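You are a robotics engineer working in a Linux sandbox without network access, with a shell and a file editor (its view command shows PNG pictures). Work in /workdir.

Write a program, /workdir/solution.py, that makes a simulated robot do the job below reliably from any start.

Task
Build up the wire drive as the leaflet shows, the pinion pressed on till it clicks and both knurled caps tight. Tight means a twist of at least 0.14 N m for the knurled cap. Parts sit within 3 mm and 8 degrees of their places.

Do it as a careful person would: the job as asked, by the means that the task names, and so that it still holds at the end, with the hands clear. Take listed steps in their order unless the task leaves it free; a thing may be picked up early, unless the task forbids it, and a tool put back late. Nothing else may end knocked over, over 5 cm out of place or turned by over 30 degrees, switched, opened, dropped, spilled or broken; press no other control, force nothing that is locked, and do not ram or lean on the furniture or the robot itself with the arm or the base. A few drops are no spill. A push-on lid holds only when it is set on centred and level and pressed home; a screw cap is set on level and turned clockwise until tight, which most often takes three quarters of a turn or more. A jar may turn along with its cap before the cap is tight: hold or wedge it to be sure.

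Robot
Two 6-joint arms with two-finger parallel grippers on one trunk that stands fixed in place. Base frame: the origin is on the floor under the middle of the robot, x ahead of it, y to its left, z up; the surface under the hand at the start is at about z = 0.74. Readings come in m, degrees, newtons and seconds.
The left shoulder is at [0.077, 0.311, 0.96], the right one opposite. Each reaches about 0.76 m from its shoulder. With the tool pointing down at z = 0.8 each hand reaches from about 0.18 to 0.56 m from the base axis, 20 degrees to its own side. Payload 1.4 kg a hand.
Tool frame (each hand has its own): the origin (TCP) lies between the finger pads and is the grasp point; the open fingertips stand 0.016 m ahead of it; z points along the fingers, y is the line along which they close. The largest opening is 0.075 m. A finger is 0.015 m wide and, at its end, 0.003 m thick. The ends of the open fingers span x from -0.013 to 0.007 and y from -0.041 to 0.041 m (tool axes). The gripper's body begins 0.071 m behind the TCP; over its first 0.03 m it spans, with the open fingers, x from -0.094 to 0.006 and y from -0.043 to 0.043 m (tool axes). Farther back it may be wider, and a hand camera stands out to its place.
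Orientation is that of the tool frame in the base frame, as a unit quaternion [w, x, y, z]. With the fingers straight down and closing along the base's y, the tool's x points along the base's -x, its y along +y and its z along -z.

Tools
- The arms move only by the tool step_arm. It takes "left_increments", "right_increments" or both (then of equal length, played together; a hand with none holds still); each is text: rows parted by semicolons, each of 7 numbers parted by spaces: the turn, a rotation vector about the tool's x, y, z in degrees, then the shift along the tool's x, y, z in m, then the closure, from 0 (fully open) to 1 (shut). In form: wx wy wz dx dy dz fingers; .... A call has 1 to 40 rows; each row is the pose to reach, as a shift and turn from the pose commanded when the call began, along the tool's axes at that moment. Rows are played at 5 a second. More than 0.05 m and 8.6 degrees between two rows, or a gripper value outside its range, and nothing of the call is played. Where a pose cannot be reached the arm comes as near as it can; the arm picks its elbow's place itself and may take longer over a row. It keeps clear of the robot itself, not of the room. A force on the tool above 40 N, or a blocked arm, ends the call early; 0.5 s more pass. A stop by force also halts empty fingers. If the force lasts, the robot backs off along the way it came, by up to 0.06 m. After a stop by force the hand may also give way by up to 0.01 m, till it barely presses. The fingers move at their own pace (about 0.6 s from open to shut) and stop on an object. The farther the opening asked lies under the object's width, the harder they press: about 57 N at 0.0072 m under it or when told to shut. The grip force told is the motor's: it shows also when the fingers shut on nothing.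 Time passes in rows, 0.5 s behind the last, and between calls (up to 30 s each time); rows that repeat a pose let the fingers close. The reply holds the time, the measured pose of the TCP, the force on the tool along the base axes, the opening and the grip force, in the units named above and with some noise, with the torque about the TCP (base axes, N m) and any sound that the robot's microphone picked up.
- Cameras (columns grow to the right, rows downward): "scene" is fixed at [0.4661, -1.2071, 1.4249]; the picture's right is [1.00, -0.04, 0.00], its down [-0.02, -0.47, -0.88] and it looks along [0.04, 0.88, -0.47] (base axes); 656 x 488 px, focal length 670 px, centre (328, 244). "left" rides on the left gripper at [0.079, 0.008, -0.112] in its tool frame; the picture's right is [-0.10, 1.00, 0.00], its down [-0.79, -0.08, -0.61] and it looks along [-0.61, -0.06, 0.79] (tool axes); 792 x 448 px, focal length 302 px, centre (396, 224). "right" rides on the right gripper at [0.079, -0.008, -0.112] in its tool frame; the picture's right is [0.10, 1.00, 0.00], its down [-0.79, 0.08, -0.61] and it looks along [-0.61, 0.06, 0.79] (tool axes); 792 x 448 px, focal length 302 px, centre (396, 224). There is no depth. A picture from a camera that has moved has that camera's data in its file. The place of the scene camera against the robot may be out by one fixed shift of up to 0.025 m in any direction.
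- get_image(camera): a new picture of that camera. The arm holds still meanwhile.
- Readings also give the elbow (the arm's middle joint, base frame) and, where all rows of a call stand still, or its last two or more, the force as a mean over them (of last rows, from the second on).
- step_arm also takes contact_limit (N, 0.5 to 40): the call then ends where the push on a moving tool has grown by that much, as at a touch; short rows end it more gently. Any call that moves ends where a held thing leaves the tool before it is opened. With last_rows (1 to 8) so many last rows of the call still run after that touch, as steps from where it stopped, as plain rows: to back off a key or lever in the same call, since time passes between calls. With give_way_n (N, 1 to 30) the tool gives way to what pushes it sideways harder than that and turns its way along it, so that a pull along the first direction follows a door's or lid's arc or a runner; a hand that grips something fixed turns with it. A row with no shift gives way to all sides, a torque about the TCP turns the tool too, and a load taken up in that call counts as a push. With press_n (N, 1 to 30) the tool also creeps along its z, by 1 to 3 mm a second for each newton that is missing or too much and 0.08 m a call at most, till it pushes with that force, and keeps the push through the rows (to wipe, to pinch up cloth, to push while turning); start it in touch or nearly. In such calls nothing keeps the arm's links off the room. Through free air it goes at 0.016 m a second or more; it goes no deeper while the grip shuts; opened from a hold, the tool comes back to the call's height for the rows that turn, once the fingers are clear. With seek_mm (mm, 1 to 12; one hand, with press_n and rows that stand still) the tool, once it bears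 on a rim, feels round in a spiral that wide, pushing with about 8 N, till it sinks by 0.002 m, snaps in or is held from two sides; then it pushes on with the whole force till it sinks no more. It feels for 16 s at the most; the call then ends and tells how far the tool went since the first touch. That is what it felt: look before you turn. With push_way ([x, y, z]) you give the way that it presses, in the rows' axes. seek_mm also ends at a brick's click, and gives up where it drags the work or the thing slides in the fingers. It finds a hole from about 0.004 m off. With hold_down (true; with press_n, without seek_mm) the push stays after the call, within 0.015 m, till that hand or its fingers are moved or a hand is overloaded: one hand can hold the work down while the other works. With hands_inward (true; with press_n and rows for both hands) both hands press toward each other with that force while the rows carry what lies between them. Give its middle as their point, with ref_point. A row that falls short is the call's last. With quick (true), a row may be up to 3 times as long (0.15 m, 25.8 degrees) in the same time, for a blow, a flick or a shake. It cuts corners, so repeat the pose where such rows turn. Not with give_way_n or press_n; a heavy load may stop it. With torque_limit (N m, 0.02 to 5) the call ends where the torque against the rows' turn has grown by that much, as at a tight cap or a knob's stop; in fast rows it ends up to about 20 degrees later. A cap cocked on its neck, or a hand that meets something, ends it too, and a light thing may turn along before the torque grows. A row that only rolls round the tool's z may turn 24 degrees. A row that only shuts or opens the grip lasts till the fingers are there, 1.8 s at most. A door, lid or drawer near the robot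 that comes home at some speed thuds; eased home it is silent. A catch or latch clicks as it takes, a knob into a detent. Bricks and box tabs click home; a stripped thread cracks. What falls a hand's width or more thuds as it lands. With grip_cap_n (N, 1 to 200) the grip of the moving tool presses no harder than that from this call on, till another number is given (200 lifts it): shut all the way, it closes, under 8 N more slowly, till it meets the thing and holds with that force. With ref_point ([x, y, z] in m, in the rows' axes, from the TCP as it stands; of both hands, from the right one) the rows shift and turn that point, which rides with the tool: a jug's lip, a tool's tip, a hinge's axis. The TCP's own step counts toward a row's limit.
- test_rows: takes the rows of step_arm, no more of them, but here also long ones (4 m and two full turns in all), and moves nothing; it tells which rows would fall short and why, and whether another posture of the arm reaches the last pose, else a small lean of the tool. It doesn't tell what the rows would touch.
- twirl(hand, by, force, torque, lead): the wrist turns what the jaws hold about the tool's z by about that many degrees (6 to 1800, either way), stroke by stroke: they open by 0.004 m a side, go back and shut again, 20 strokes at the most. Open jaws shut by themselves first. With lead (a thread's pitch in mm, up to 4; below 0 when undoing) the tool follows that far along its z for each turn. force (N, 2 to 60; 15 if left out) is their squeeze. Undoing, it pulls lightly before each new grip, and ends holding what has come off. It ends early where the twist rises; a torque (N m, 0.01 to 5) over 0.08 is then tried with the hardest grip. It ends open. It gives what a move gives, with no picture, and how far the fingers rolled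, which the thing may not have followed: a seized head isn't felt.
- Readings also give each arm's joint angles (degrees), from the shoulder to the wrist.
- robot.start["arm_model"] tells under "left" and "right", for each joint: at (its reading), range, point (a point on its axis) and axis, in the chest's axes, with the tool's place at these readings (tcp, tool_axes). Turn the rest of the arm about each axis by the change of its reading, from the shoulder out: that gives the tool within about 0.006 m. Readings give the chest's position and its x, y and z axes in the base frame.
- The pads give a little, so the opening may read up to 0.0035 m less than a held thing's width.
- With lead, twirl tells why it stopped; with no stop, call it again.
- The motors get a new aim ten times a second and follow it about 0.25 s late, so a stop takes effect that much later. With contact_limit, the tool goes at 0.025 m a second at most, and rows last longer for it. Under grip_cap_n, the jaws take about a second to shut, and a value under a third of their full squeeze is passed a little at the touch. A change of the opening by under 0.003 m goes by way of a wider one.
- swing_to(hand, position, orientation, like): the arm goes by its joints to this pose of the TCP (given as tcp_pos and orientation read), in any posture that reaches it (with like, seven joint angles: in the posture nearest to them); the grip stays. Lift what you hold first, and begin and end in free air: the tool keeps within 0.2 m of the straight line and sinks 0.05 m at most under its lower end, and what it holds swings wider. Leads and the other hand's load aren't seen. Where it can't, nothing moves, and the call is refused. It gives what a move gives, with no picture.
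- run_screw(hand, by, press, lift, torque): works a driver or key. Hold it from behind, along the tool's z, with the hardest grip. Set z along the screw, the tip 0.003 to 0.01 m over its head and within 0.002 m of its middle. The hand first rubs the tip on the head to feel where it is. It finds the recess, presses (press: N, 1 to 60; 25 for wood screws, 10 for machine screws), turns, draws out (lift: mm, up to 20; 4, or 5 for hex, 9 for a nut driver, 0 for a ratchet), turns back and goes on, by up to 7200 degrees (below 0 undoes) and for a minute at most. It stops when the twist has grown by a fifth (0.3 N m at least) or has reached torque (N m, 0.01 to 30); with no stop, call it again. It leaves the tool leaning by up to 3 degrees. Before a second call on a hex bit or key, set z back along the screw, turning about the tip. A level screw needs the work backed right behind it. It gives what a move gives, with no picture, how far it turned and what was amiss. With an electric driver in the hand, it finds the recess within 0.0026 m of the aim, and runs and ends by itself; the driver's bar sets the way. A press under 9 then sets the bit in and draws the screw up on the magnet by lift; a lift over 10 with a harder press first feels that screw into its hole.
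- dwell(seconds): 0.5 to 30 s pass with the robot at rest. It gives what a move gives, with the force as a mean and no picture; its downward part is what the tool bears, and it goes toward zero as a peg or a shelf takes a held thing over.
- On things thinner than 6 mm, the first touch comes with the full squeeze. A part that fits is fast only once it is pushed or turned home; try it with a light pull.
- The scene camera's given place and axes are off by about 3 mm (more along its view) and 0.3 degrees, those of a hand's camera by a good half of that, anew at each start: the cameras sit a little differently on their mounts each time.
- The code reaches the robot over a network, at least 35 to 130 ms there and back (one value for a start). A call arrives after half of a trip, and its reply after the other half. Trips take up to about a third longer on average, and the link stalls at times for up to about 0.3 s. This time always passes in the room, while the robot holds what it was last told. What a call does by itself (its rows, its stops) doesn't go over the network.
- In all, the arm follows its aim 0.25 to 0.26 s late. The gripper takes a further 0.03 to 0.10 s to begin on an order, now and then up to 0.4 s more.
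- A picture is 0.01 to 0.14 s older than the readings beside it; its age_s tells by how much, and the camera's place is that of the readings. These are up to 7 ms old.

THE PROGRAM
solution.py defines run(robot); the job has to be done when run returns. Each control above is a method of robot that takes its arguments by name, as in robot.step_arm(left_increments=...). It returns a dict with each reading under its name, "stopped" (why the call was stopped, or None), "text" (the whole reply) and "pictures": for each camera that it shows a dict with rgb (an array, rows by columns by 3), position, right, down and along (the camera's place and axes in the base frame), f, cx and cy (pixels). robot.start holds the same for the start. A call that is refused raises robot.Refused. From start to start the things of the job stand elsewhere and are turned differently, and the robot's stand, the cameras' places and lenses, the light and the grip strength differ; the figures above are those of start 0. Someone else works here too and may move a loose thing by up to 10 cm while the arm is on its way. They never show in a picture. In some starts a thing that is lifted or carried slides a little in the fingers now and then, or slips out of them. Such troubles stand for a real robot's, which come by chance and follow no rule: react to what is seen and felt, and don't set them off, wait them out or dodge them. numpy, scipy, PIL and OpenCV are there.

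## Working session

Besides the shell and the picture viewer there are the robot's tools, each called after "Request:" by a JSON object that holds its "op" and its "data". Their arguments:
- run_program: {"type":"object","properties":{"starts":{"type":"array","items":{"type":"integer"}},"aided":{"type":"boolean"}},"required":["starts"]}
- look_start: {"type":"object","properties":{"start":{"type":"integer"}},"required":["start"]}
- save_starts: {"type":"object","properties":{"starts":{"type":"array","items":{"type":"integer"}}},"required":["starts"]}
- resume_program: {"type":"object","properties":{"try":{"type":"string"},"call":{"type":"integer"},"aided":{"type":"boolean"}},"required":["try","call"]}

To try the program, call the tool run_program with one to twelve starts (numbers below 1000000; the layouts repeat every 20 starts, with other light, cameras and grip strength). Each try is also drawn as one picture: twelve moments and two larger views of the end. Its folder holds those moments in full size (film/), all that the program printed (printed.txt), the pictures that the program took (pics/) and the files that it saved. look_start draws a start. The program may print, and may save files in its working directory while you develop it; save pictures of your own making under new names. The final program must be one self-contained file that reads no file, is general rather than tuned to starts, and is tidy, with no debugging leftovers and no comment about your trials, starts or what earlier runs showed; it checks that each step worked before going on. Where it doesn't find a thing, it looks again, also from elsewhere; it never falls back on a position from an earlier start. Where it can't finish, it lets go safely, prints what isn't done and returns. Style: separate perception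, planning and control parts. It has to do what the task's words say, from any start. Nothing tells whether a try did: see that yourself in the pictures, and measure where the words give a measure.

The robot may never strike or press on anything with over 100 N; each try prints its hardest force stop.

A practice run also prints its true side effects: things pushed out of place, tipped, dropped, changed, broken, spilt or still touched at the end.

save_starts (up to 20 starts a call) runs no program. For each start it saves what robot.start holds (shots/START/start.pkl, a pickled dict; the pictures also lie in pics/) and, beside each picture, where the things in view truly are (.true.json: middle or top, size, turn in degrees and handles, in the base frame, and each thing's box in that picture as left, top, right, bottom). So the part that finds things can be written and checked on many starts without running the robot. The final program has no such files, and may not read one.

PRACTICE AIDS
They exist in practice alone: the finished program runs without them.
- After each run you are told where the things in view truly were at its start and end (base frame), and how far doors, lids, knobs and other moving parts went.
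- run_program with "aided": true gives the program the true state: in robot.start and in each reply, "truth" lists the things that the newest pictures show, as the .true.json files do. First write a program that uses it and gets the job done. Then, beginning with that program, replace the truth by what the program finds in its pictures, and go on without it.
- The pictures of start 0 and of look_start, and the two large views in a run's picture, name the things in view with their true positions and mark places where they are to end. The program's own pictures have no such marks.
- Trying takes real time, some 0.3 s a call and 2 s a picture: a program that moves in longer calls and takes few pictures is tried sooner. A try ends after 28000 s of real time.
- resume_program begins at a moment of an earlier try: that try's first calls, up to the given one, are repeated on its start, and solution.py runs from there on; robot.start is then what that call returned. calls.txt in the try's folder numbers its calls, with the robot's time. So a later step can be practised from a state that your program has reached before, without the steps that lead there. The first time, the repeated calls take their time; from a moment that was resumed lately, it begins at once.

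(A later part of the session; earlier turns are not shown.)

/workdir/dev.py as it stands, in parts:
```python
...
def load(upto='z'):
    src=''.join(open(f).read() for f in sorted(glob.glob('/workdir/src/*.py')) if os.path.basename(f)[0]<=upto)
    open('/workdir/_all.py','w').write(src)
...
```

```bash
cd /workdir; cat src/d_fit.py; cat dev.py; cat plate_fit.py
```

```text
# ----------------------------------------------------------------------------
# Perception: fitting a shape's edges to pictures
# ----------------------------------------------------------------------------

class View:
    """A picture with its camera's pose, and the shapes that may hide things in it:
    each given with its pose and a margin."""

    def __init__(self, picture, camera, screens=()):
        self.rgb = np.asarray(picture["rgb"])
        self.image = cv2.GaussianBlur(self.rgb.astype(np.float32), (0, 0), 0.6)
        self.focal = picture["f"]
        self.centre = np.array([picture["cx"], picture["cy"]]) - 0.5
        self.camera, self.screens = camera, list(screens)

    def project(self, points):
        local = apply(inverse(self.camera), points)
        return self.centre + self.focal * local[..., :2] / np.maximum(local[..., 2:], 1e-3)

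    def rays(self, pixels):
        flat = (np.asarray(pixels, float) - self.centre) / self.focal
        return np.concatenate([flat, np.ones_like(flat[..., :1])], axis=-1) @ self.camera[:3, :3].T

    def on_level(self, pixels, height):
        rays, eye = self.rays(pixels), self.camera[:3, 3]
        return eye + rays * (height - eye[2]) / np.minimum(rays[..., 2:], -1e-3)

    def shows(self, points, border=4):
        """Which points lie within the picture and behind none of its screens."""
        pixels = self.project(points)
        seen = np.all((pixels > border) & (pixels < np.array(self.rgb.shape[1::-1]) - 1 - border), axis=1)
        seen &= apply(inverse(self.camera), points)[:, 2] > 0.02
        for shape, frame, margin in self.screens:
            back = inverse(frame)
            seen[seen] = ~shape.hides(apply(back, self.camera[:3, 3]), apply(back, points[seen]), margin)
        return seen

    def colours(self, pixels):
        grid = np.asarray(pixels, np.float32)
        return cv2.remap(self.image, grid[..., 0], grid[..., 1], cv2.INTER_LINEAR, borderMode=cv2.BORDER_REPLICATE)


class EdgeProbe:
    """The visible edge samples of a shape in one view, and the picture's edges across each."""

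    STEP = 0.5
    FAINT, STRONG = 2.0, 9.0

    def __init__(self, view, shape, frame):
        self.view = view
        eye = apply(inverse(frame), view.camera[:3, 3])
        points, seen = shape.edges(eye)
        seen[seen] = view.shows(apply(frame, points[seen]))
        seen[seen] = ~shape.hides(eye, points[seen], owner=shape.owner[seen])
        self.index, self.points = np.flatnonzero(seen), points[seen]
        self.pixels = view.project(apply(frame, self.points))
        along = view.project(apply(frame, self.points + shape.tangents[seen] * 0.2 * MM)) - self.pixels
        self.weight = np.minimum(1.0, np.linalg.norm(along, axis=1) * shape.SPACING / 0.2 / 2.5)
        self.along = unit(along)
        self.normal = self.along @ np.array([[0.0, 1.0], [-1.0, 0.0]])

    def search(self, reach):
        """Notes each sample's colour steps, with their strength, within so many pixels."""
        across = np.arange(-reach - 1, reach + 1.01, self.STEP)
        line = self.pixels[:, None] + across[None, :, None] * self.normal[:, None]
        colours = sum(self.view.colours(line + k * self.along[:, None]) for k in (-1, 0, 1)) / 3
        slope = np.linalg.norm(colours[:, 2:] - colours[:, :-2], axis=2) / (2 * self.STEP)
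        before, here, after = slope[:, :-2], slope[:, 1:-1], slope[:, 2:]
        peak = (here >= before) & (here > after) & (here > self.FAINT)
        bend = np.minimum(before - 2 * here + after, -1e-6)
        self.offsets = across[2:-2] + self.STEP * np.clip(0.5 * (before - after) / bend, -1, 1)
        rival = cv2.dilate(here, np.ones((1, 13), np.uint8))
        self.strength = peak * np.minimum(1.0, here / self.STRONG) * here / np.maximum(rival, 1e-6)

    def match(self, frame, blur):
        """Each sample's miss, in pixels, to its likeliest edge, and that edge's weight."""
        moved = np.sum((self.view.project(apply(frame, self.points)) - self.pixels) * self.normal, axis=1)
        misses = self.offsets - moved[:, None]
        weights = self.strength / (1 + (misses / blur) ** 2) ** 2
        rows, best = np.arange(len(misses)), weights.argmax(1)
        return misses[rows, best], weights[rows, best] * self.weight

    def jacobian(self, frame):
        relative = inverse(self.view.camera) @ frame
        local = apply(relative, self.points)
        pull = np.c_[self.normal, -np.sum(self.normal * local[:, :2], axis=1) / local[:, 2]]
        pull = (pull * self.view.focal / local[:, 2:]) @ relative[:3, :3]
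        return np.c_[pull, np.cross(self.points, pull)]

    def best_shifts(self, reach, count, slack=1):
        """The shifts in the picture, within so many pixels, that lay the samples best on edges."""
        margin = reach + slack + 2
        low = np.floor(self.pixels.min(0)).astype(int) - margin
        size = np.ceil(self.pixels.max(0)).astype(int) + margin + 1 - low
        patch = self.view.colours(np.dstack(np.meshgrid(np.arange(size[0]), np.arange(size[1]))) + low)
        right, down = (cv2.Sobel(patch, cv2.CV_32F, *order, scale=0.125) for order in ((1, 0), (0, 1)))
        sectors = np.round(np.arctan2(self.normal[:, 1], self.normal[:, 0]) * 8 / np.pi).astype(int) % 8
        score = np.zeros((2 * reach + 1, 2 * reach + 1), np.float32)
        for sector in np.unique(sectors):
            cos, sin = float(np.cos(sector * np.pi / 8)), float(np.sin(sector * np.pi / 8))
            crossing = np.linalg.norm(cos * right + sin * down, axis=2)
            running = np.linalg.norm(cos * down - sin * right, axis=2)
            edge = np.clip(crossing - 1.5 * running - 1.0, 0, self.STRONG) / self.STRONG
            edge = cv2.dilate(edge, np.ones((2 * slack + 1, 2 * slack + 1), np.uint8))
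            chosen = sectors == sector
            for (x, y), weight in zip(np.round(self.pixels[chosen]).astype(int) - low, self.weight[chosen]):
                score += float(weight) * edge[y - reach:y + reach + 1, x - reach:x + reach + 1]
        score = cv2.GaussianBlur(score, (0, 0), 1.0) / self.weight.sum()
        rows, columns = np.nonzero(score >= cv2.dilate(score, np.ones((7, 7), np.uint8)))
        order = np.argsort(-score[rows, columns])[:count]
        return [(score[rows[i], columns[i]], np.array([columns[i], rows[i]]) - reach) for i in order]


class Fit:
    """A fitted pose with its covariance, the share of the visible edges that the pictures
    bear out, and how many samples were visible."""

    def __init__(self, frame, covariance, score=0.0, count=0.0):
        self.frame, self.covariance, self.score, self.count = frame, covariance, score, count


def fit_shape(views, shape, prior, covariance, first=None, blurs=(3.0, 1.5, 0.8)):
    """The pose that lays the shape's edges on those of the views, within the prior's covariance."""
    edge_noise = 1.0
    stiffness = np.linalg.inv(covariance)
    frame = prior if first is None else first
    for blur in blurs:
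        probes = [EdgeProbe(view, shape, frame) for view in views]
        probes = [probe for probe in probes if len(probe.points) > 3]
        if not probes:
            return Fit(prior, covariance)
        for probe in probes:
            probe.search(round(2 * blur + 3))
        for _ in range(4):
            information, pull = stiffness.copy(), stiffness @ step_between(frame, prior)
            for probe in probes:
                misses, weights = probe.match(frame, blur)
                jacobian = probe.jacobian(frame)
                information += (jacobian.T * weights) @ jacobian / edge_noise ** 2
                pull += (jacobian.T * weights) @ misses / edge_noise ** 2
            frame = nudged(frame, np.linalg.solve(information, pull))
    count = sum(probe.weight.sum() for probe in probes)
    score = sum(probe.match(frame, 1.5)[1].sum() for probe in probes) / count
    return Fit(frame, np.linalg.inv(information), score, count)


def search_shape(view, shape, priors, covariance, reach, keep=4, slack=1):
    """Like fit_shape, for priors that may be off by so many pixels: tries the best few matches."""
    trials = []
    for prior in priors:
        probe = EdgeProbe(view, shape, prior)
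        if len(probe.points) > 8:
            trials += [(score, shift, prior, probe) for score, shift in probe.best_shifts(reach, keep, slack)]
    best = Fit(priors[0], covariance)
    for _, shift, prior, probe in sorted(trials, key=lambda trial: -trial[0])[:keep]:
        jacobian = probe.jacobian(prior)
        step = np.linalg.solve(jacobian.T @ jacobian / len(jacobian) + 0.05 * np.linalg.inv(covariance),
                               jacobian.T @ (probe.normal @ shift) / len(jacobian))
        fit = fit_shape([view], shape, prior, covariance, nudged(prior, step), (slack + 2.0, 2.5, 1.5, 0.8))
        if fit.count > 0.5 * probe.weight.sum() and fit.score > best.score:
            best = fit
    return best


import glob,pickle,sys,os,time
def load(upto='z'):
    src=''.join(open(f).read() for f in sorted(glob.glob('/workdir/src/*.py')) if os.path.basename(f)[0]<=upto)
    open('/workdir/_all.py','w').write(src)
load(os.environ.get('UPTO','z'))
from _all import *
def campose(p):
    return pose(p['position'],Rotation.from_matrix(np.array([p['right'],p['down'],p['along']]).T).as_matrix())
def tcp(r,h):
    q=r[h+'_orientation'];return pose(r[h+'_tcp_pos'],Rotation.from_quat([*q[1:],q[0]]).as_matrix())
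def draw(view,items,sc=2,crop=None,size=None):
    im=cv2.resize(view.rgb[:,:,::-1],None,fx=sc,fy=sc,interpolation=cv2.INTER_CUBIC)
    allp=[]
    for sh,fr in items:
        pr=EdgeProbe(view,sh,fr)
        if len(pr.points)<1: continue
        pr.search(4);m,w=pr.match(fr,1.5);w=w/np.maximum(pr.weight,1e-6)
        for u,ww in zip(pr.pixels,w):
            cv2.circle(im,tuple(np.round(((u+.5)*sc-.5)*8).astype(int)),7,(0,255,0) if ww>0.5 else (0,255,255) if ww>0.2 else (0,0,255),-1,cv2.LINE_AA,3)
        allp.append(pr.pixels)
    if crop is not None and allp:
        P=(allp[0] if crop=='first' else np.vstack(allp))*sc;c=(P.min(0)+P.max(0))/2;h=(P.max(0)-P.min(0))/2+8*sc
        h=np.array(size)*max(h/np.array(size))
        M=np.array([[-2*h[0]/size[0],0,c[0]+h[0]],[0,-2*h[1]/size[1],c[1]+h[1]]])
        return cv2.warpAffine(im,M,size,flags=cv2.INTER_LINEAR|cv2.WARP_INVERSE_MAP)
    return im[::-1,::-1].copy()
def sheet(ims,cols,out):
    ims=list(ims)
    while len(ims)%cols: ims.append(np.zeros_like(ims[0]))
    cv2.imwrite(out,np.vstack([np.hstack(ims[i:i+cols]) for i in range(0,len(ims),cols)]))
def label(im,t):
    cv2.putText(im,t,(3,14),0,0.5,(0,0,0),3);cv2.putText(im,t,(3,14),0,0.5,(255,255,255),1);return im
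def refine(build,P,obs,fixed=(),rounds=6,sig=2.0,blurs=(2,1.5,1,1,0.8,0.8,0.8,0.8),key=lambda o:()):
    """obs: list of [view,frame,prior,cov]"""
    keys=[k for k in P if k not in fixed];P=dict(P);P0=dict(P)
    for it in range(rounds):
        B_={}
        for kk in set(map(key,obs)):
          sh=build(P,*kk);alts=[]
          for k in keys:
            for e in (0.002,-0.002,0.0003):
                a=build({**P,k:P[k]+e},*kk)
                if len(a.points)==len(sh.points):break
            else: print('bad',k);a=sh
            alts.append((a,e))
          B_[kk]=sh,alts
        H=np.eye(len(keys))/sig**2;g=np.array([P0[k]-P[k] for k in keys])/sig**2;sc=[]
        for o in obs:
            sh,alts=B_[key(o)]
            f=fit_shape([o[0]],sh,o[2],o[3],o[1],(1.5,blurs[it]));o[1]=f.frame;sc.append(f.score)
            pr=EdgeProbe(o[0],sh,o[1])
            if len(pr.points)<10:continue
            pr.search(9);m,w=pr.match(o[1],blurs[it]);J=pr.jacobian(o[1]);eye=apply(inverse(o[1]),o[0].camera[:3,3])
            B=np.array([np.sum((a.edges(eye)[0][pr.index]-pr.points)*J[:,:3],1)/e for a,e in alts]).T
            B[np.abs(B)>50]=0
            A=(J.T*w)@J+np.linalg.inv(o[3]);C=(J.T*w)@B
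            H+=(B.T*w)@B-C.T@np.linalg.solve(A,C);g+=(B.T*w)@m-C.T@np.linalg.solve(A,(J.T*w)@m+np.linalg.inv(o[3])@step_between(o[1],o[2]))
        d=np.linalg.solve(H,g)
        for k,x in zip(keys,d):P[k]+=x
    print('score',np.round(np.mean(sc),3),np.round(np.min(sc),3))
    return {k:round(float(v),2) for k,v in P.items()}
from dev import *
def finger(sign):
    pts=[(x,sign*y,z) for x,y,z in [(-6,0,17),(4,0,17),(-6,3,17),(4,3,17),(8,0,0),(8,10,0),(8,0,-75),(8,34,-55),(8,34,-75),(-94,0,-75),(-94,30,-75),(-94,0,-55)]]
    return Shape().solid(pts).done()
FING={s:finger(s) for s in(1,-1)}
BODY=Shape().box((-94,10),(-70,70),(-110,-58)).done()
def screens(T,gap):
    return [(FING[s],T@pose((0,s*gap/2,0)),0.003) for s in(1,-1)]+[(BODY,T,0.003)]
P=dict(ys=31.8,rs=5,zs=22,rt=4,zt=28.6,xm=-13.7,rm=4,zm=14.2,xp=-9.2,yp=67.1,rp=4,zp=33.8,rb=7.5,zb=14,xv=51.8,yv=13,rv=3.5,zv=28.6,
 xl=19.2,sw=3.5,sl=6,yb=91.3,sw2=3.5,sl2=5,x0=-35.2,x1=71.9,w0=-106.5,w1=106.5,th=10,c=1.0,cp=0.8,zw=16,rw=2.5,yw0=-57,yw1=-120)
def build(P):
    globals().update(P);S=Shape()
    S.solid([(x,y,z) for x in(x0,x1) for y in(w0,w1) for z in(0,-th)])
    k=7
    for a,b,n in(((x0+c,w0+k),(x0+c,w1-k),(-1,0)),((x1-c,w0+k),(x1-c,w1-k),(1,0)),((x0+k,w0+c),(x1-k,w0+c),(0,-1)),((x0+k,w1-c),(x1-k,w1-c),(0,1))):
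        S.line((*a,-c),(*b,-c),(*n,1),S.OUTLINE,c);S.line((*a,-th+c),(*b,-th+c),(*n,-1),S.OUTLINE,c)
    S.slot((xl-sw,xl+sw),(-sl,sl),0);S.slot((xl-sw2,xl+sw2),(yb-sl2,yb+sl2),0)
    S.pin(xm,0,rm,0,zm,cp,foot=S.NOOK)
    for s in(1,-1):
        S.pin(0,s*ys,rs,0,zs,cp,foot=S.NOOK);S.pin(0,s*ys,rt,zs,zt,cp,foot=None)
        S.pin(xp,s*yp,rb,0,zb,0,foot=S.NOOK,head=None);S.pin(xp,s*yp,rp,zb,zp,cp,foot=S.NOOK)
        S.pin(xv,s*yv,rv,0,zv,cp,foot=S.NOOK)
    S.rod((xl,yw0,zw),(xl,yw1,zw),rw,0.3)
    S.solid([(x,y,z) for x in(xl-11,xl+11) for y in(-102,-82) for z in(0,26)])
    return S.done()
T0=pose((0.5176,-0.052,0.8108))
def get(f):
    d=pickle.load(open(f,'rb'));h,p=list(d['pic']['pictures'].items())[0];T=tcp(d['r'],h)
    return View(p,campose(p),screens(T,d['r'][h+'_finger_gap'])),T,d
if __name__=='__main__':
    sh=build(P);obs=[];fs=sorted(glob.glob('runs/005_start*/[lr]*[0-9].pkl'));t=time.time()
    for f in fs:
        v,T,d=get(f);cov=carried(spread(8,3),inverse(T)@T0)
        ft=search_shape(v,sh,[T0],cov,40,3,3);obs.append([v,ft.frame,T0,cov,ft.score,f])
    print(time.time()-t,np.round(np.sort([o[4] for o in obs]),2)[::5])
    good=[o for o in obs if o[4]>0.35]
    P=refine(build,P,good,fixed=('ys',),rounds=8);print(P)
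    sh=build(P)
    sheet([label(draw(o[0],[(sh,o[1])],3,'all',(800,450)),o[5][8:]) for o in (good[2],good[30],good[50],good[100])],2,'v/a.png')
    pickle.dump((P,[(o[1],o[4],o[5]) for o in obs]),open('plate.pkl','wb'))
```

```bash
cd /workdir; cat kin.py base.py kinfit.py fing_fit.py solution.py
```

```text
import numpy as np
from scipy.spatial.transform import Rotation as Rot
def rv(v): return Rot.from_rotvec(v).as_matrix()
def q2R(q): return Rot.from_quat([q[1],q[2],q[3],q[0]]).as_matrix()
def R2q(R):
    q=Rot.from_matrix(R).as_quat(); return [q[3],q[0],q[1],q[2]]
DOWN=np.diag([-1.,1,-1])
def tool(yaw=0,tilt=0,roll=0):
    return rv([0,0,np.radians(yaw)])@rv([0,-np.radians(tilt),0])@DOWN@rv([0,0,np.radians(roll)])
class Kin:
    def __init__(s,start,hand):
        m=start['arm_model'][hand]; idx=[0,1,3,4,5,6]
        s.at=np.array(m['at'])[idx]; s.ax=np.array(m['axis'])[idx]; s.ax/=np.linalg.norm(s.ax,axis=1)[:,None]
        c=np.array(start['chest position'])
        s.pt=np.array(m['point'])[idx]+c; s.rng=np.array(m['range'])[idx]
        s.tcp=np.array(m['tcp'])+c; s.R0=Rot.from_matrix(np.array(m['tool_axes']).T).as_matrix()
    def fk(s,q,full=False):
        R=np.eye(3);t=np.zeros(3);A=[];P=[]
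        for i in range(6):
            A.append(R@s.ax[i]);P.append(R@s.pt[i]+t)
            Ri=rv(s.ax[i]*np.radians(q[i]-s.at[i]))
            t=t+R@(s.pt[i]-Ri@s.pt[i]);R=R@Ri
        p=R@s.tcp+t
        if full: return p,R@s.R0,np.array(A),np.array(P)
        return p,R@s.R0
    def ik(s,p,R,q0=None,it=60):
        q=np.array(s.at if q0 is None else q0,float)
        for _ in range(it):
            pp,RR,A,P=s.fk(q,True)
            e=np.r_[p-pp,0.2*Rot.from_matrix(R@RR.T).as_rotvec()]
            if np.linalg.norm(e)<1e-5:break
            J=np.vstack([np.cross(A,pp-P).T,0.2*A.T])
            d=np.degrees(J.T@np.linalg.solve(J@J.T+1e-4*np.eye(6),e))
            d*=min(1,20/np.abs(d).max())
            q=np.clip(q+d,s.rng[:,0],s.rng[:,1])
        return q,np.linalg.norm(e)
import sys,os,pickle,time
sys.path.insert(0,'/workdir')
from kin import *
import cv2
class Arm:
    def __init__(s,robot,hand):
        s.r=robot;s.h=hand;s.last=robot.start
        s.p,s.R=s.read(); s.g=0.0
    def read(s):
        return np.array(s.last[s.h+'_tcp_pos']),q2R(s.last[s.h+'_orientation'])
    def q(s):
        return np.array(s.last[s.h+'_joint angles'])[[0,1,3,4,5,6]]
    def rows(s,poses,g=None):
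        out=[]
        for p,R in poses:
            w=np.degrees(Rot.from_matrix(s.R.T@R).as_rotvec());d=s.R.T@(p-s.p)
            out.append(' '.join(f'{x:.5f}' for x in (*w,*d,s.g if g is None else g)))
        return ';'.join(out)
    def go(s,p,R=None,g=None,step=0.03,ang=7,hold=0,**kw):
        p=np.array(p,float);R=s.R if R is None else R
        if g is not None:s.g=g
        w=Rot.from_matrix(s.R.T@R).as_rotvec()
        n=max(1,int(np.ceil(max(np.linalg.norm(p-s.p)/step,np.degrees(np.linalg.norm(w))/ang))))
        P=[(s.p+(p-s.p)*k/n,s.R@rv(w*k/n)) for k in range(1,n+1)]+[(p,R)]*hold
        for i in range(0,len(P),40):
            s.last=s.r.step_arm(**{s.h+'_increments':s.rows(P[i:i+40])},**kw)
            s.p,s.R=P[i:i+40][-1]
            if s.last['stopped']:
                log('STOP',s.last['stopped']);s.p,s.R=s.read();break
        pp,RR=s.read()
        log(s.h,'t',s.last['time_s'],'cmd',np.round(p,4),'err mm',np.round((pp-p)*1e3,1),'deg',np.round(np.degrees(Rot.from_matrix(RR@R.T).as_rotvec()),1),'F',s.last[s.h+'_force'],'q',s.q())
        return s.last
    def pic(s,name=None,cam=None):
        r=s.r.get_image(camera=cam or s.h)
        if name: pickle.dump(r,open(name+'.pkl','wb'))
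        return r
def log(*a):
    with open('log.txt','a') as f: print(*a,file=f)
from plate_fit import *
from kin import Kin
P,ob=pickle.load(open('plate2.pkl','rb'));sh=build(P)
np.set_printoptions(precision=2,suppress=True,linewidth=200)
if not os.path.exists('kd.pkl'):
  D={}
  for run in('start0','start6','start10'):
    st=pickle.load(open(f'runs/005_{run}/start.pkl','rb'))
    for h in('left','right'):
        K=Kin(st,h);rows=[];qp=None
        for fr,sc,f in [o for o in ob if run+'/' in o[2] and h in o[2]]:
            v,T,d=get(f);q=np.array(d['r'][h+'_joint angles'])[[0,1,3,4,5,6]]
            ft=fit_shape([v],sh,T0,carried(spread(50,20),inverse(T)@T0),fr,(1.5,0.8,0.8))
            p,R,A,Pt=K.fk(q,True)
            rows.append(dict(q=q,dir=np.sign(q-qp) if qp is not None else 0*q,A=A,P=Pt,T=T,cam=v.camera,fr=ft.frame,cov=ft.covariance,sc=ft.score,fk=pose(p,R)));qp=q
        D[run,h]=rows
  pickle.dump(D,open('kd.pkl','wb'))
D=pickle.load(open('kd.pkl','rb'))
from scipy.optimize import least_squares
def grav(r):
    P=r['P'];tip=r['T'][:3,3]
    m=[(1,(P[1]+P[2])/2,1.4),(2,(P[2]+P[3])/2,1.0),(3,(P[3]+P[4])/2,0.45),(4,P[5],0.4),(5,P[5]+0.06*r['T'][:3,2],0.6)]
    return np.array([sum(np.cross(c-P[j],[0,0,-9.81*w])@r['A'][j] for l,c,w in m if l>=j) for j in range(6)])
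def model(x,r,use):
    dq=x[:6].copy()
    if 'g' in use:dq=dq+x[6:12]*r['g']/5
    if 'b' in use:dq=dq+x[12:18]*r['dir']
    if 's' in use:dq=dq+x[30:36]*(r['q']-r['qm'])/50
    E=np.eye(4)
    for j in range(6):E=E@turned_about(np.eye(4),r['P'][j],turn(r['A'][j]*np.radians(dq[j])))
    C=E@r['cam']
    if 'm' in use:C=nudged(C,np.r_[x[18:21]*MM,np.radians(x[21:24])])
    return C
for use in('m','mg','mgb'):
  for key,rows in D.items():
    rows=[r for r in rows if r['sc']>0.72]
    qm=np.mean([r['q'] for r in rows],0)
    for r in rows:r['g']=grav(r);r['qm']=qm
    def res(x,raw=False):
        Tp=nudged(T0,np.r_[x[24:27]*MM,0,0,np.radians(x[29])]);o=[]
        for r in rows:
            e=step_between(Tp,model(x,r,use)@inverse(r['cam'])@r['fr'])
            o.append(np.r_[e[:3]*1e3,np.degrees(e[3:])] if raw else np.linalg.solve(np.linalg.cholesky(r['cov']*4+spread(0.3,0.1)),e))
        return np.array(o) if raw else np.r_[np.ravel(o),x/np.r_[[3]*6,[1]*6,[.5]*6,[2]*3,[.3]*3,[1]*6,[1]*6]]
    s=least_squares(res,np.zeros(36));x=s.x
    print(use,key,'rms',res(x,True).std(0),*(('off',x[:6],'g',x[6:12],'b',x[12:18],'m',x[18:24],'pl',x[24:30]) if use=='mgb' else (x[30:],) if use=='mgbs' else ()))
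r=rows[0];print(np.sqrt(np.diag(r['cov']))*np.r_[[1e3]*3,[57]*3],np.mean([step_between(r['T'],r['fk']) for r in rows],0)*1e3,np.std([step_between(r['T'],r['fk']) for r in rows],0)*1e3)
from dev import *
from plate_fit import screens,get
np.set_printoptions(precision=2,suppress=True,linewidth=200)
P=dict(zt=16,xb=-5,xf=5,tt=3,xb2=-40,xf2=7,tf=21,tb=18,yi=0.,yi2=0.)
def build(P,gap):
    globals().update(P);S=Shape()
    for s in(1,-1):
        c=[(xb,yi,zt),(xf,yi,zt),(xb,tt,zt),(xf,tt,zt),(xb2,yi2,-40),(xf2,yi2,-40),(xb2,tb,-40),(xf2,tf,-40)]
        S.block([(x,s*(y+gap/2),z) for x,y,z in c],bare=lambda m:m[2]<-39)
    return S.done()
obs=[]
for n in range(6):
    v,T,d=get(f'runs/007_start0/fl{n}.pkl');Tr=tcp(d['r'],'right');g=round(d['r']['right_finger_gap']*1e3,1)
    v.screens=[(s,f,0.0) for s,f,m in v.screens]
    ft=search_shape(v,build(P,g),[Tr],spread(8,3),25,4,2);obs.append([v,ft.frame,Tr,spread(8,3),g]);print(ft.score)
for h in('left','right'):
  for g in(0,0.3,0.6,0.8):
    v,T,d=get(f'runs/007_start0/own_{h}{g}.pkl');v.screens=[];g=round(d['r'][h+'_finger_gap']*1e3,1)
    cov=carried(spread(1.5,0.15),inverse(v.camera)@T)
    ft=search_shape(v,build(P,g),[T],cov,8,3,2);obs.append([v,ft.frame,T,cov,g])
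P=refine(build,P,obs,fixed=('zt','yi'),rounds=8,sig=4,key=lambda o:(o[4],),blurs=(4,3,3,2,2,1,1,1));print(P)
for o in obs[6:]:print(o[4],step_between(o[2],o[1])[:3]*1e3,np.degrees(step_between(o[2],o[1])[3:]))
for o in obs:o[0].rgb=(255*(o[0].rgb/255.)**0.6).astype(np.uint8)
sheet([draw(o[0],[(build(P,o[4]),o[1])],3,'all',(500,330)) for o in (obs[0],obs[3],obs[4],obs[6],obs[8],obs[11])],3,'v/a.png')
import sys
sys.path.insert(0,'/workdir')
from base import *
def run(robot):
    pickle.dump(robot.start,open('start.pkl','wb'))
    A=Arm(robot,'right');L=Arm(robot,'left')
    A.go([0.40,-0.2,0.98],tool(15,10))
    p=np.array([0.52,-0.05,0.89]);A.go(p,tool(25,22))
    def st(tag):
        pp,RR=A.read();log('##',tag,'cmd',np.round((A.p-p)*1e3,1),'read',np.round((pp-p)*1e3,1),A.last['right_force'],A.last['right_wrist_torque'])
    st('arrive')
    for i in range(4): A.last=robot.dwell(seconds=0.5);st('dwell')
    for ax in range(3):
        for d in (0.5,0.5,1,1,-0.5,-0.5,-1,-1,-1,-1,2):
            A.go(A.p+np.eye(3)[ax]*d*1e-3);st(f'ax{ax} {d}')
    for i in range(5):
        A.go(A.p-[0,0,0.003]);st('down')
    for i in range(3): A.last=robot.dwell(seconds=0.5);st('dwell')
    A.go([0.42,-0.1,0.95],tool(25,10))
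    n=0
    def shot():
        nonlocal n
        A.last=L.last=robot.dwell(seconds=1)
        pickle.dump(dict(r=A.last,pic=robot.get_image(camera='left')),open(f'fl{n}.pkl','wb'));n+=1
    L.go([0.35,0.25,1.0],tool(-40,20))
    L.go([0.40,0.07,0.93],tool(-70,45))
    for roll,g in((0,0),(0,1),(45,0.5),(90,0.5),(-45,0.5),(-90,0.5)):
        A.go([0.42,-0.06,0.90],tool(25,3,roll),g=g,hold=3);shot()
    L.go([0.35,0.25,1.0],tool(-40,20))
    A.go([0.42,-0.1,0.95],tool(25,10),g=0)
    for g in (0,0.3,0.6,0.8,1):
        A.go([0.40,-0.1,0.83],tool(25,5),g=g,hold=3)
        r=robot.dwell(seconds=1);pickle.dump(dict(r=r,pic=robot.get_image(camera='right')),open(f'own_right{g}.pkl','wb'))
        L.go([0.3,0.3,0.83],tool(0,5),g=g,hold=3)
        r=robot.dwell(seconds=1);pickle.dump(dict(r=r,pic=robot.get_image(camera='left')),open(f'own_left{g}.pkl','wb'))
        log('gap',g,r['left_finger_gap'],r['right_finger_gap'],r['left_grasp_force'])
```

View /workdir/start0/pics/000_scene.png

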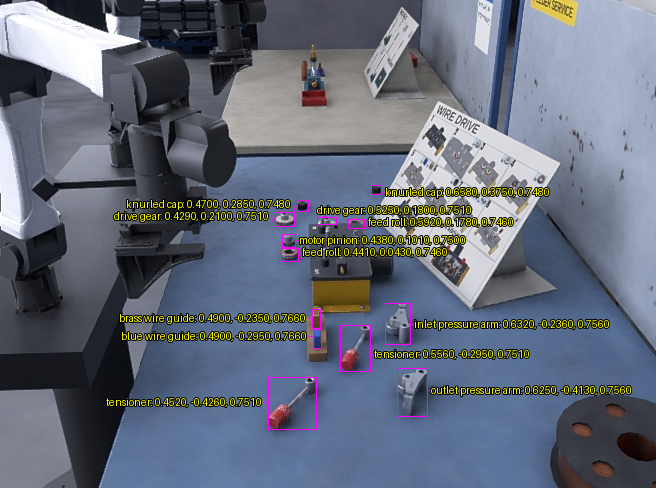

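```bash
cd /workdir; cat plate2.py parts_view.py crop.py; ls runs/006_start0 runs/007_start0; python -c "
import pickle;P,ob=pickle.load(open('plate2.pkl','rb'));print(P)
s=pickle.load(open('shots/0/start.pkl','rb'));print(s.keys());print(s['arm_model']['right']);print(s['text'][:1500])"; cat shots/0/pics/*scene.true.json | head -c 3000
```

```text
from plate_fit import *
P,ob=pickle.load(open('plate.pkl','rb'))
P={k:v*32/31.8 for k,v in P.items()};P.update(yb=92,sl2=7.2,c=1.5,th=12,x0=-36.7,x1=73,w0=-108,w1=108,rw=2.5)
obs=[]
for fr,sc,f in ob:
    if sc<0.45: continue
    v,T,d=get(f);obs.append([v,fr,T0,carried(spread(15,5),inverse(T)@T0),sc,f])
P=refine(build,P,obs,fixed=('ys','rw','yw0','yw1'),rounds=8);print(P)
pickle.dump((P,[(o[1],o[4],o[5]) for o in obs]),open('plate2.pkl','wb'))
import pickle,glob,cv2,numpy as np,sys
T=dict(pinion=(0.438,0.101,.03),gear=(0.429,0.21,.035),roll=(0.441,0.043,.035),cap=(0.47,0.285,.03),brass=(0.49,-0.235,.035),blue=(0.49,-0.295,.035),armI=(0.632,-0.236,.055),armO=(0.625,-0.413,.055),tens=(0.452,-0.426,.06))
def tile(f,name,S):
    d=pickle.load(open(f,'rb'));p=list(d['pic']['pictures'].values())[0]
    x,y,r=T[name]
    v=np.array([x,y,0.755])-p['position'];z=v@p['along'];c=np.array([v@p['right'],v@p['down']])/z*p['f']+[p['cx'],p['cy']];h=r*1.1/z*p['f']
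    M=np.array([[-2*h/S,0,c[0]+h],[0,-2*h/S,c[1]+h]])
    return cv2.warpAffine(p['rgb'][:,:,::-1],M,(S,S),flags=cv2.INTER_CUBIC|cv2.WARP_INVERSE_MAP)
for out,names,S,n in(('a',['pinion','gear','roll','cap'],260,5),('b',['armI','armO','tens','brass'],330,5)):
    rows=[]
    for name in names:
        ims=[tile(f,name,S) for f in sorted(glob.glob(f'runs/006_start0/{name}0*.pkl'))]
        ims+=[np.zeros((S,S,3),np.uint8)]*(n-len(ims));rows.append(np.hstack(ims))
    cv2.imwrite(f'v/{out}.png',np.vstack(rows))
import sys,cv2,numpy as np
# crop.py out size cols file:x0,y0,x1,y1 (coordinates in the 180deg-turned picture)
out,sz,cols=sys.argv[1],int(sys.argv[2]),int(sys.argv[3])
ims=[]
for f in sys.argv[4:]:
    f,c=f.split(':');c=list(map(int,c.split(',')))
    im=cv2.imread(f)[::-1,::-1][c[1]:c[3],c[0]:c[2]]
    sc=sz/im.shape[1]
    ims.append(cv2.resize(im,None,fx=sc,fy=sc,interpolation=cv2.INTER_LANCZOS4))
h=max(i.shape[0] for i in ims);w=max(i.shape[1] for i in ims)
ims=[cv2.copyMakeBorder(i,0,h-i.shape[0],0,w-i.shape[1],0) for i in ims]
while len(ims)%cols: ims.append(np.zeros_like(ims[0]))
cv2.imwrite(out,np.vstack([np.hstack(ims[i:i+cols]) for i in range(0,len(ims),cols)]))
runs/006_start0:
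armI00.pkl
armI01.pkl
armI02.pkl
armI03.pkl
armO00.pkl
armO01.pkl
armO02.pkl
armO03.pkl
blue00.pkl
blue01.pkl
blue02.pkl
blue03.pkl
blue04.pkl
brass00.pkl
brass01.pkl
brass02.pkl
brass03.pkl
brass04.pkl
calls.txt
cap00.pkl
cap01.pkl
cap02.pkl
cap03.pkl
cap04.pkl
film
film.png
gear00.pkl
gear01.pkl
gear02.pkl
gear03.pkl
gear04.pkl
log.txt
pics
pinion00.pkl
pinion01.pkl
pinion02.pkl
pinion03.pkl
pinion04.pkl
printed.txt
roll00.pkl
roll01.pkl
roll02.pkl
roll03.pkl
roll04.pkl
solution.py
start.pkl
tens00.pkl
tens01.pkl
tens02.pkl
tens03.pkl
tens04.pkl

runs/007_start0:
calls.txt
film
film.png
fl0.pkl
fl1.pkl
fl2.pkl
fl3.pkl
fl4.pkl
fl5.pkl
log.txt
own_left0.3.pkl
own_left0.6.pkl
own_left0.8.pkl
own_left0.pkl
own_left1.pkl
own_right0.3.pkl
own_right0.6.pkl
own_right0.8.pkl
own_right0.pkl
own_right1.pkl
pics
printed.txt
solution.py
start.pkl
{'ys': 32.0, 'rs': 4.87, 'zs': 23.87, 'rt': 3.97, 'zt': 29.66, 'xm': -14.04, 'rm': 3.86, 'zm': 14.93, 'xp': -9.99, 'yp': 68.01, 'rp': 3.98, 'zp': 35.55, 'rb': 7.97, 'zb': 15.0, 'xv': 52.03, 'yv': 13.0, 'rv': 3.88, 'zv': 30.64, 'xl': 18.79, 'sw': 3.41, 'sl': 7.21, 'yb': 92.0, 'sw2': 3.24, 'sl2': 7.2, 'x0': -37.85, 'x1': 73.01, 'w0': -107.95, 'w1': 107.98, 'th': 10.26, 'c': 0.28, 'cp': 2.81, 'zw': 16.69, 'rw': 2.5, 'yw0': -56.99, 'yw1': -123.73}
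dict_keys(['stopped', 'text', 'time_s', 'left_tcp_pos', 'left_orientation', 'left_force', 'left_wrist_torque', 'left_finger_gap', 'left_grasp_force', 'left_joint angles', 'left_elbow', 'right_tcp_pos', 'right_orientation', 'right_force', 'right_wrist_torque', 'right_finger_gap', 'right_grasp_force', 'right_joint angles', 'right_elbow', 'chest position', 'chest axes', 'pictures', 'arm_model'])
{'at': [-33.38, 5.02, 0.0, 94.58, 80.14, 90.43, -33.21], 'range': [[-148.0, 173.0], [-88.0, 118.0], [0.0, 0.0], [2.0, 175.0], [-88.0, 88.0], [2.0, 178.0], [-118.0, 118.0]], 'point': [[0.06, -0.3, -0.0409], [0.0767, -0.311, 0.0], [0.0767, -0.311, 0.0], [0.096, -0.3237, 0.263], [0.3061, -0.4621, 0.2813], [0.3393, -0.484, 0.2075], [0.3063, -0.4626, 0.172]], 'axis': [[0.0, 0.0, 1.0], [0.5502, 0.835, 0.0], [0.0, 0.0, 0.0], [0.5502, 0.835, 0.0], [0.5502, 0.835, 0.0], [-0.835, 0.5502, -0.0046], [-0.0002, -0.0087, -1.0]], 'slides': [False, False, False, False, False, False, False], 'tcp': [0.2623, -0.4636, 0.041], 'tool_axes': [[-1.0, 0.0029, 0.0002], [0.0029, 1.0, -0.0087], [-0.0002, -0.0087, -1.0]]}
time_s: 0.0
left_tcp_pos: [0.2611, 0.4623, 1.0006]
left_orientation: [0.0, -0.002, 1.0, 0.004]
left_force: [0.0, -0.2, 0.2]
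left_wrist_torque: [0.0, 0.02, 0.02]
left_finger_gap: 0.0752
left_grasp_force: 0.0
left_joint angles: [-33.4, 4.7, 0.0, 95.1, 80.1, 90.3, -33.2]
left_elbow: [0.0935, 0.3225, 1.223]
right_tcp_pos: [0.2622, -0.4639, 1.001]
right_orientation: [0.0, 0.002, 1.0, -0.004]
right_force: [1.0, -0.6, 0.3]
right_wrist_torque: [0.01, 0.01, 0.01]
right_finger_gap: 0.075
right_grasp_force: 0.1
right_joint angles: [-33.4, 5.0, 0.0, 94.6, 80.1, 90.4, -33.2]
right_elbow: [0.0979, -0.3213, 1.2225]
chest position: [0.0001, 0.0, 0.96]
chest axes: [[1.0, -0.0002, 0.0], [0.0002, 1.0, 0.0], [0.0, 0.0, 1.0]]
{"time_s": 0.0, "things": [{"name": "brass wire guide", "centre": [0.49, -0.235, 0.766], "size": [0.022, 0.012, 0.032], "yaw": -90.0, "tilt": 0, "foot_top_z": [0.75, 0.782], "box": [312, 309, 320, 328]}, {"name": "blue wire guide", "centre": [0.49, -0.295, 0.766], "size": [0.02, 0.012, 0.032], "yaw": -90.0, "tilt": 0, "foot_top_z": [0.75, 0.782], "box": [313, 329, 321, 348]}, {"name": "drive gear", "centre": [0.429, 0.21, 0.751], "size": [0.042, 0.042, 0.022], "yaw": -58.0, "tilt": 0, "foot_top_z": [0.74, 0.762], "box": [275, 212, 294, 226]}, {"name": "feed roll", "centre": [0.441, 0.043, 0.746], "size": [0.037, 0.037, 0.012], "yaw": -86.0, "tilt": 0, "foot_top_z": [0.74, 0.752], "box": [281, 248, 298, 261]}, {"name": "inlet pressure arm", "centre": [0.632, -0.236, 0.756], "size": [0.075, 0.042, 0.033], "yaw": -100.0, "tilt": 0, "foot_top_z": [0.74, 0.773], "box": [385, 303, 410, 344]}, {"name": "tensioner", "centre": [0.452, -0.426, 0.751], "size": [0.022, 0.105, 0.022], "yaw": 146.0, "tilt": 0, "foot_top_z": [0.74, 0.762], "box": [268, 377, 316, 429]}, {"name": "drive gear", "centre": [0.525, 0.18, 0.751], "size": [0.042, 0.042, 0.022], "yaw": -112.0, "tilt": 0, "foot_top_z": [0.74, 0.762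], "box": [317, 217, 336, 224]}, {"name": "feed roll", "centre": [0.592, 0.178, 0.746], "size": [0.037, 0.037, 0.012], "yaw": -76.0, "tilt": 0, "foot_top_z": [0.74, 0.752], "box": [348, 219, 364, 228]}, {"name": "outlet pressure arm", "centre": [0.625, -0.413, 0.756], "size": [0.075, 0.042, 0.033], "yaw": -111.0, "tilt": 0, "foot_top_z": [0.74, 0.773], "box": [397, 368, 427, 416]}, {"name": "tensioner", "centre": [0.556, -0.295, 0.751], "size": [0.022, 0.105, 0.022], "yaw": 156.0, "tilt": 0, "foot_top_z": [0.74, 0.762], "box": [340, 325, 370, 371]}, {"name": "motor pinion", "centre": [0.438, 0.101, 0.75], "size": [0.027, 0.027, 0.021], "yaw": -95.0, "tilt": 0, "foot_top_z": [0.74, 0.761], "box": [282, 234, 295, 247]}, {"name": "knurled cap", "centre": [0.47, 0.285, 0.748], "size": [0.026, 0.026, 0.017], "yaw": -114.0, "tilt": 0, "foot_top_z": [0.74, 0.757], "box": [297, 200, 308, 211]}, {"name": "knurled cap", "centre": [0.658, 0.375, 0.748], "size": [0.026, 0.026, 0.017], "yaw": -64.0, "tilt": 0, "foot_top_z": [0.74, 0.757], "box": [371, 185, 381, 194]}]}
```

```bash
cd /workdir; python parts_view.py; ls runs/003_start0 runs/004_start0 runs/004_start0/pics pics | head -80
```

```text
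pics:

runs/003_start0:
a0.pkl
b0.pkl
b1.pkl
b2.pkl
b3.pkl
b4.pkl
b5.pkl
b6.pkl
calls.txt
film
film.png
pics
printed.txt
solution.py

runs/004_start0:
calls.txt
film
film.png
l0.pkl
l1.pkl
l2.pkl
l3.pkl
l4.pkl
l5.pkl
l6.pkl
l7.pkl
l8.pkl
pics
printed.txt
r0.pkl
r1.pkl
r10.pkl
r11.pkl
r12.pkl
r13.pkl
r2.pkl
r3.pkl
r4.pkl
r5.pkl
r6.pkl
r7.pkl
r8.pkl
r9.pkl
solution.py

runs/004_start0/pics:
000_left.json
000_left.png
000_right.json
000_right.png
000_scene.json
000_scene.png
003_left.json
003_left.png
006_left.json
006_left.png
008_left.json
008_left.png
010_left.json
010_left.png
012_left.json
012_left.png
015_left.json
015_left.png
017_left.json
017_left.png
019_left.json
019_left.png
022_left.json
022_left.png
026_right.json
026_right.png
028_right.json
028_right.png
030_right.json
030_right.png
```

View /workdir/v/a.png

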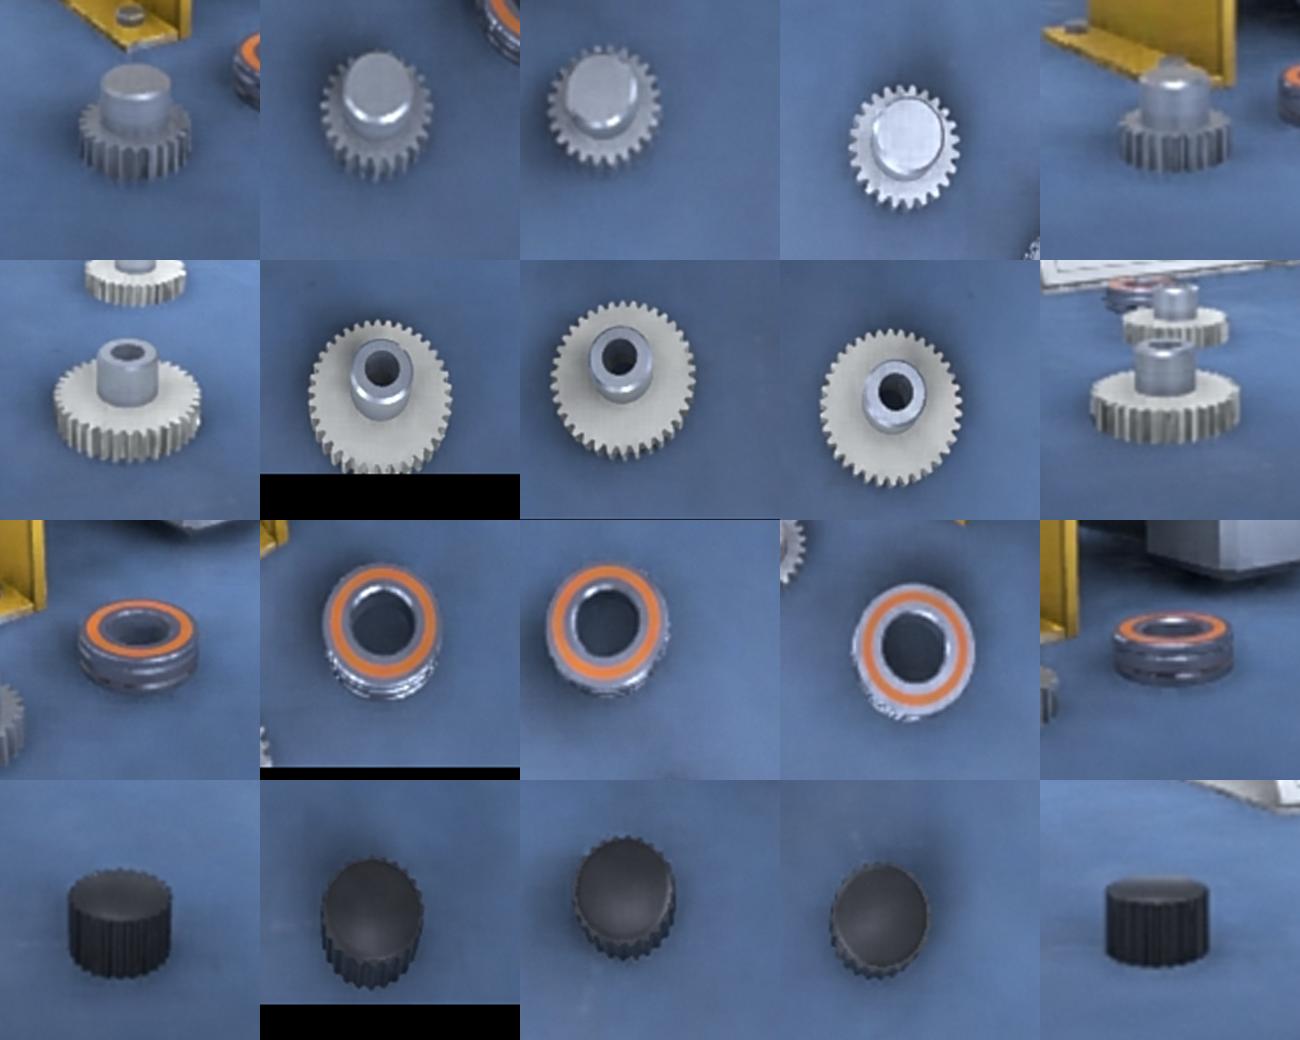

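View /workdir/v/b.png

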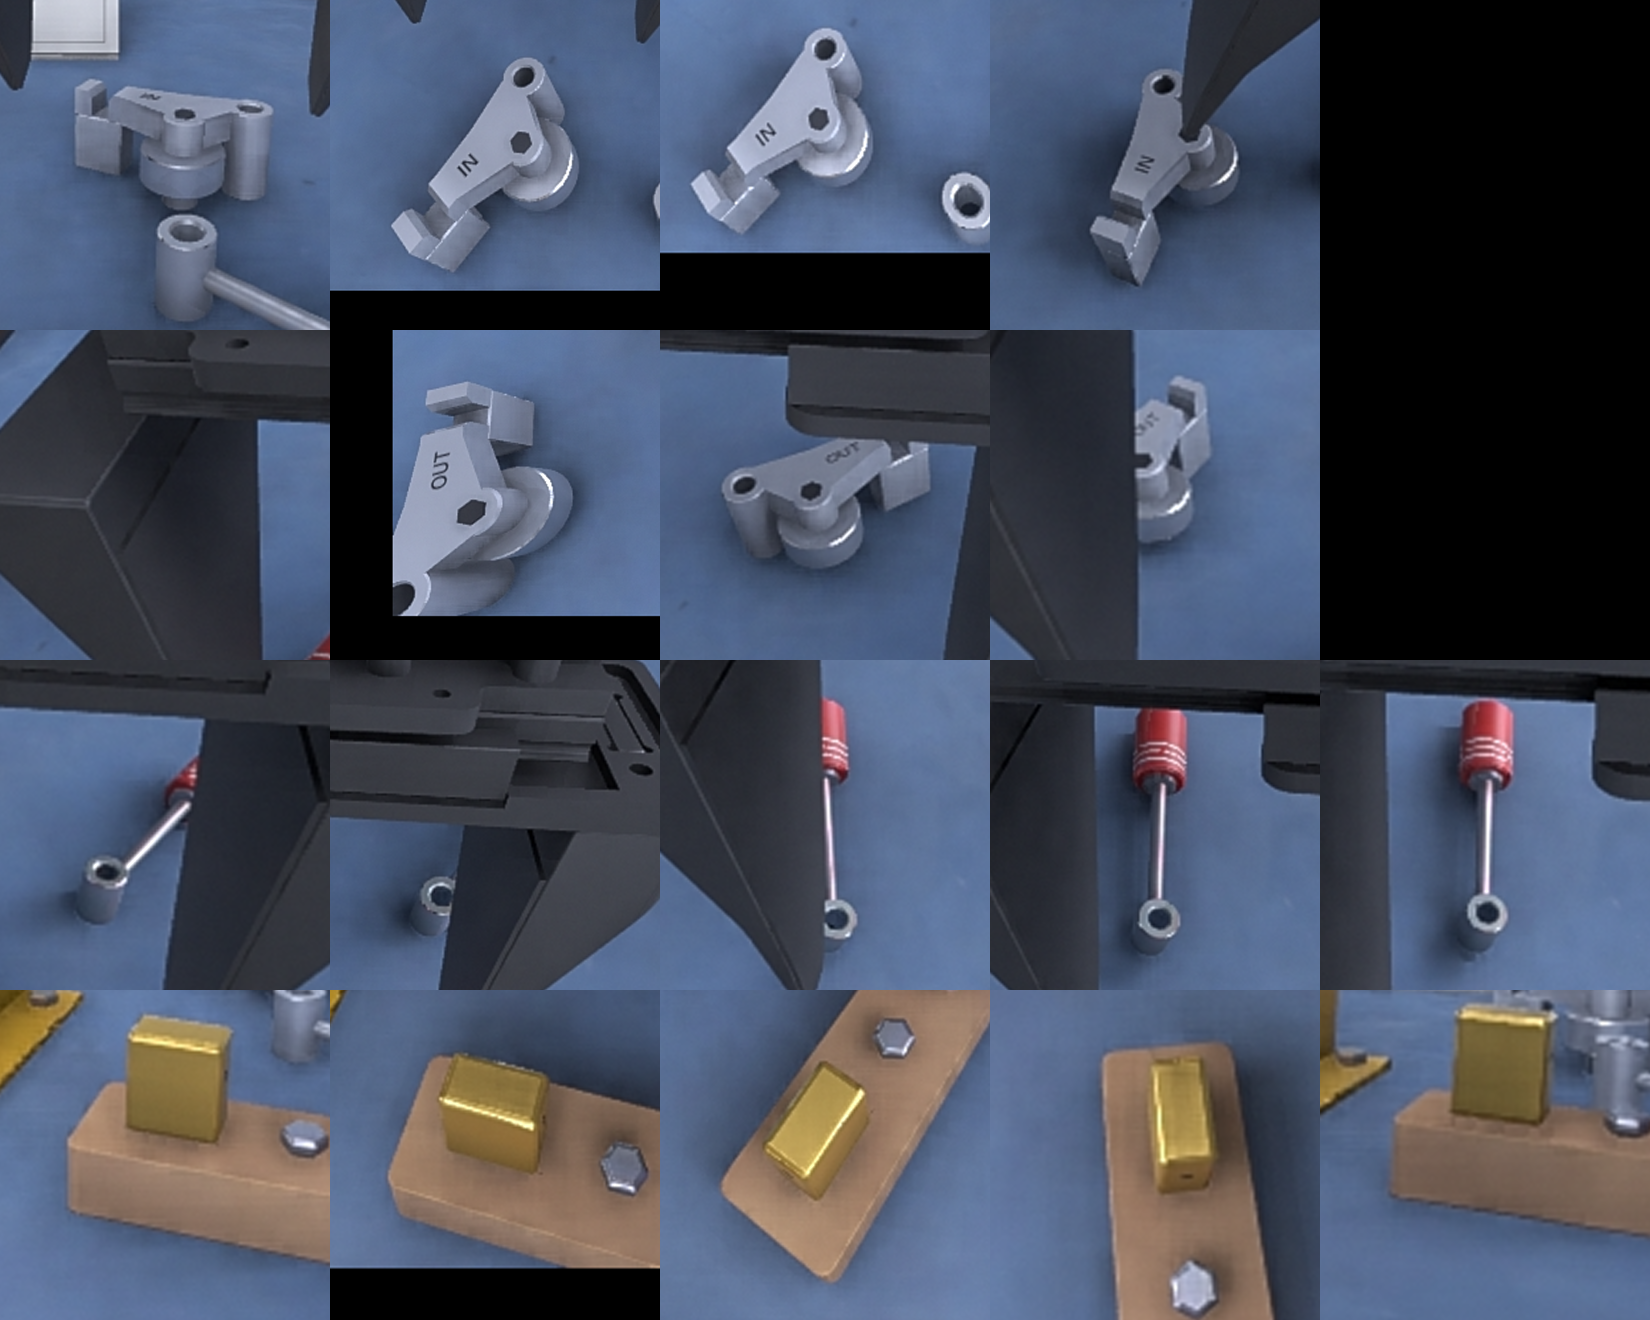

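```bash
cd /workdir; ls runs/003_start0/pics; cat > t2.py <<'E'
import pickle,cv2,numpy as np
ims=[]
for n in ['b0','b1','b2','b3','b4','b5','b6']:
    d=pickle.load(open(f'runs/003_start0/{n}.pkl','rb'))
    p=list(d['pictures'].values())[0]
    ims.append(cv2.resize(p['rgb'][::-1,::-1,::-1],(396,224)))
ims.append(ims[0]*0)
cv2.imwrite('v/a.png',np.vstack([np.hstack(ims[:4]),np.hstack(ims[4:])]))
E
python t2.py
```

```text
000_left.json
000_left.png
000_right.json
000_right.png
000_scene.json
000_scene.png
002_right.json
002_right.png
004_right.json
004_right.png
007_right.json
007_right.png
009_right.json
009_right.png
011_right.json
011_right.png
014_right.json
014_right.png
016_right.json
016_right.png
018_right.json
018_right.png
```

View /workdir/v/a.png

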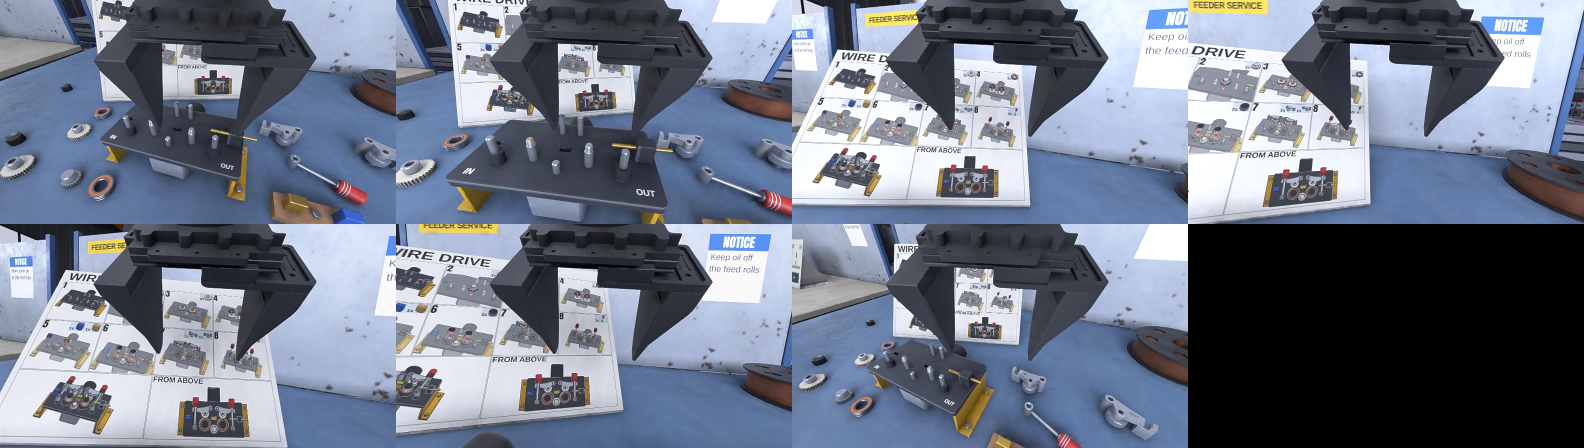

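```bash
cd /workdir; python crop.py v/a.png 700 2 runs/003_start0/pics/016_right.png:230,250,400,390 runs/003_start0/pics/014_right.png:30,280,250,420
```

```text
(no output)
```

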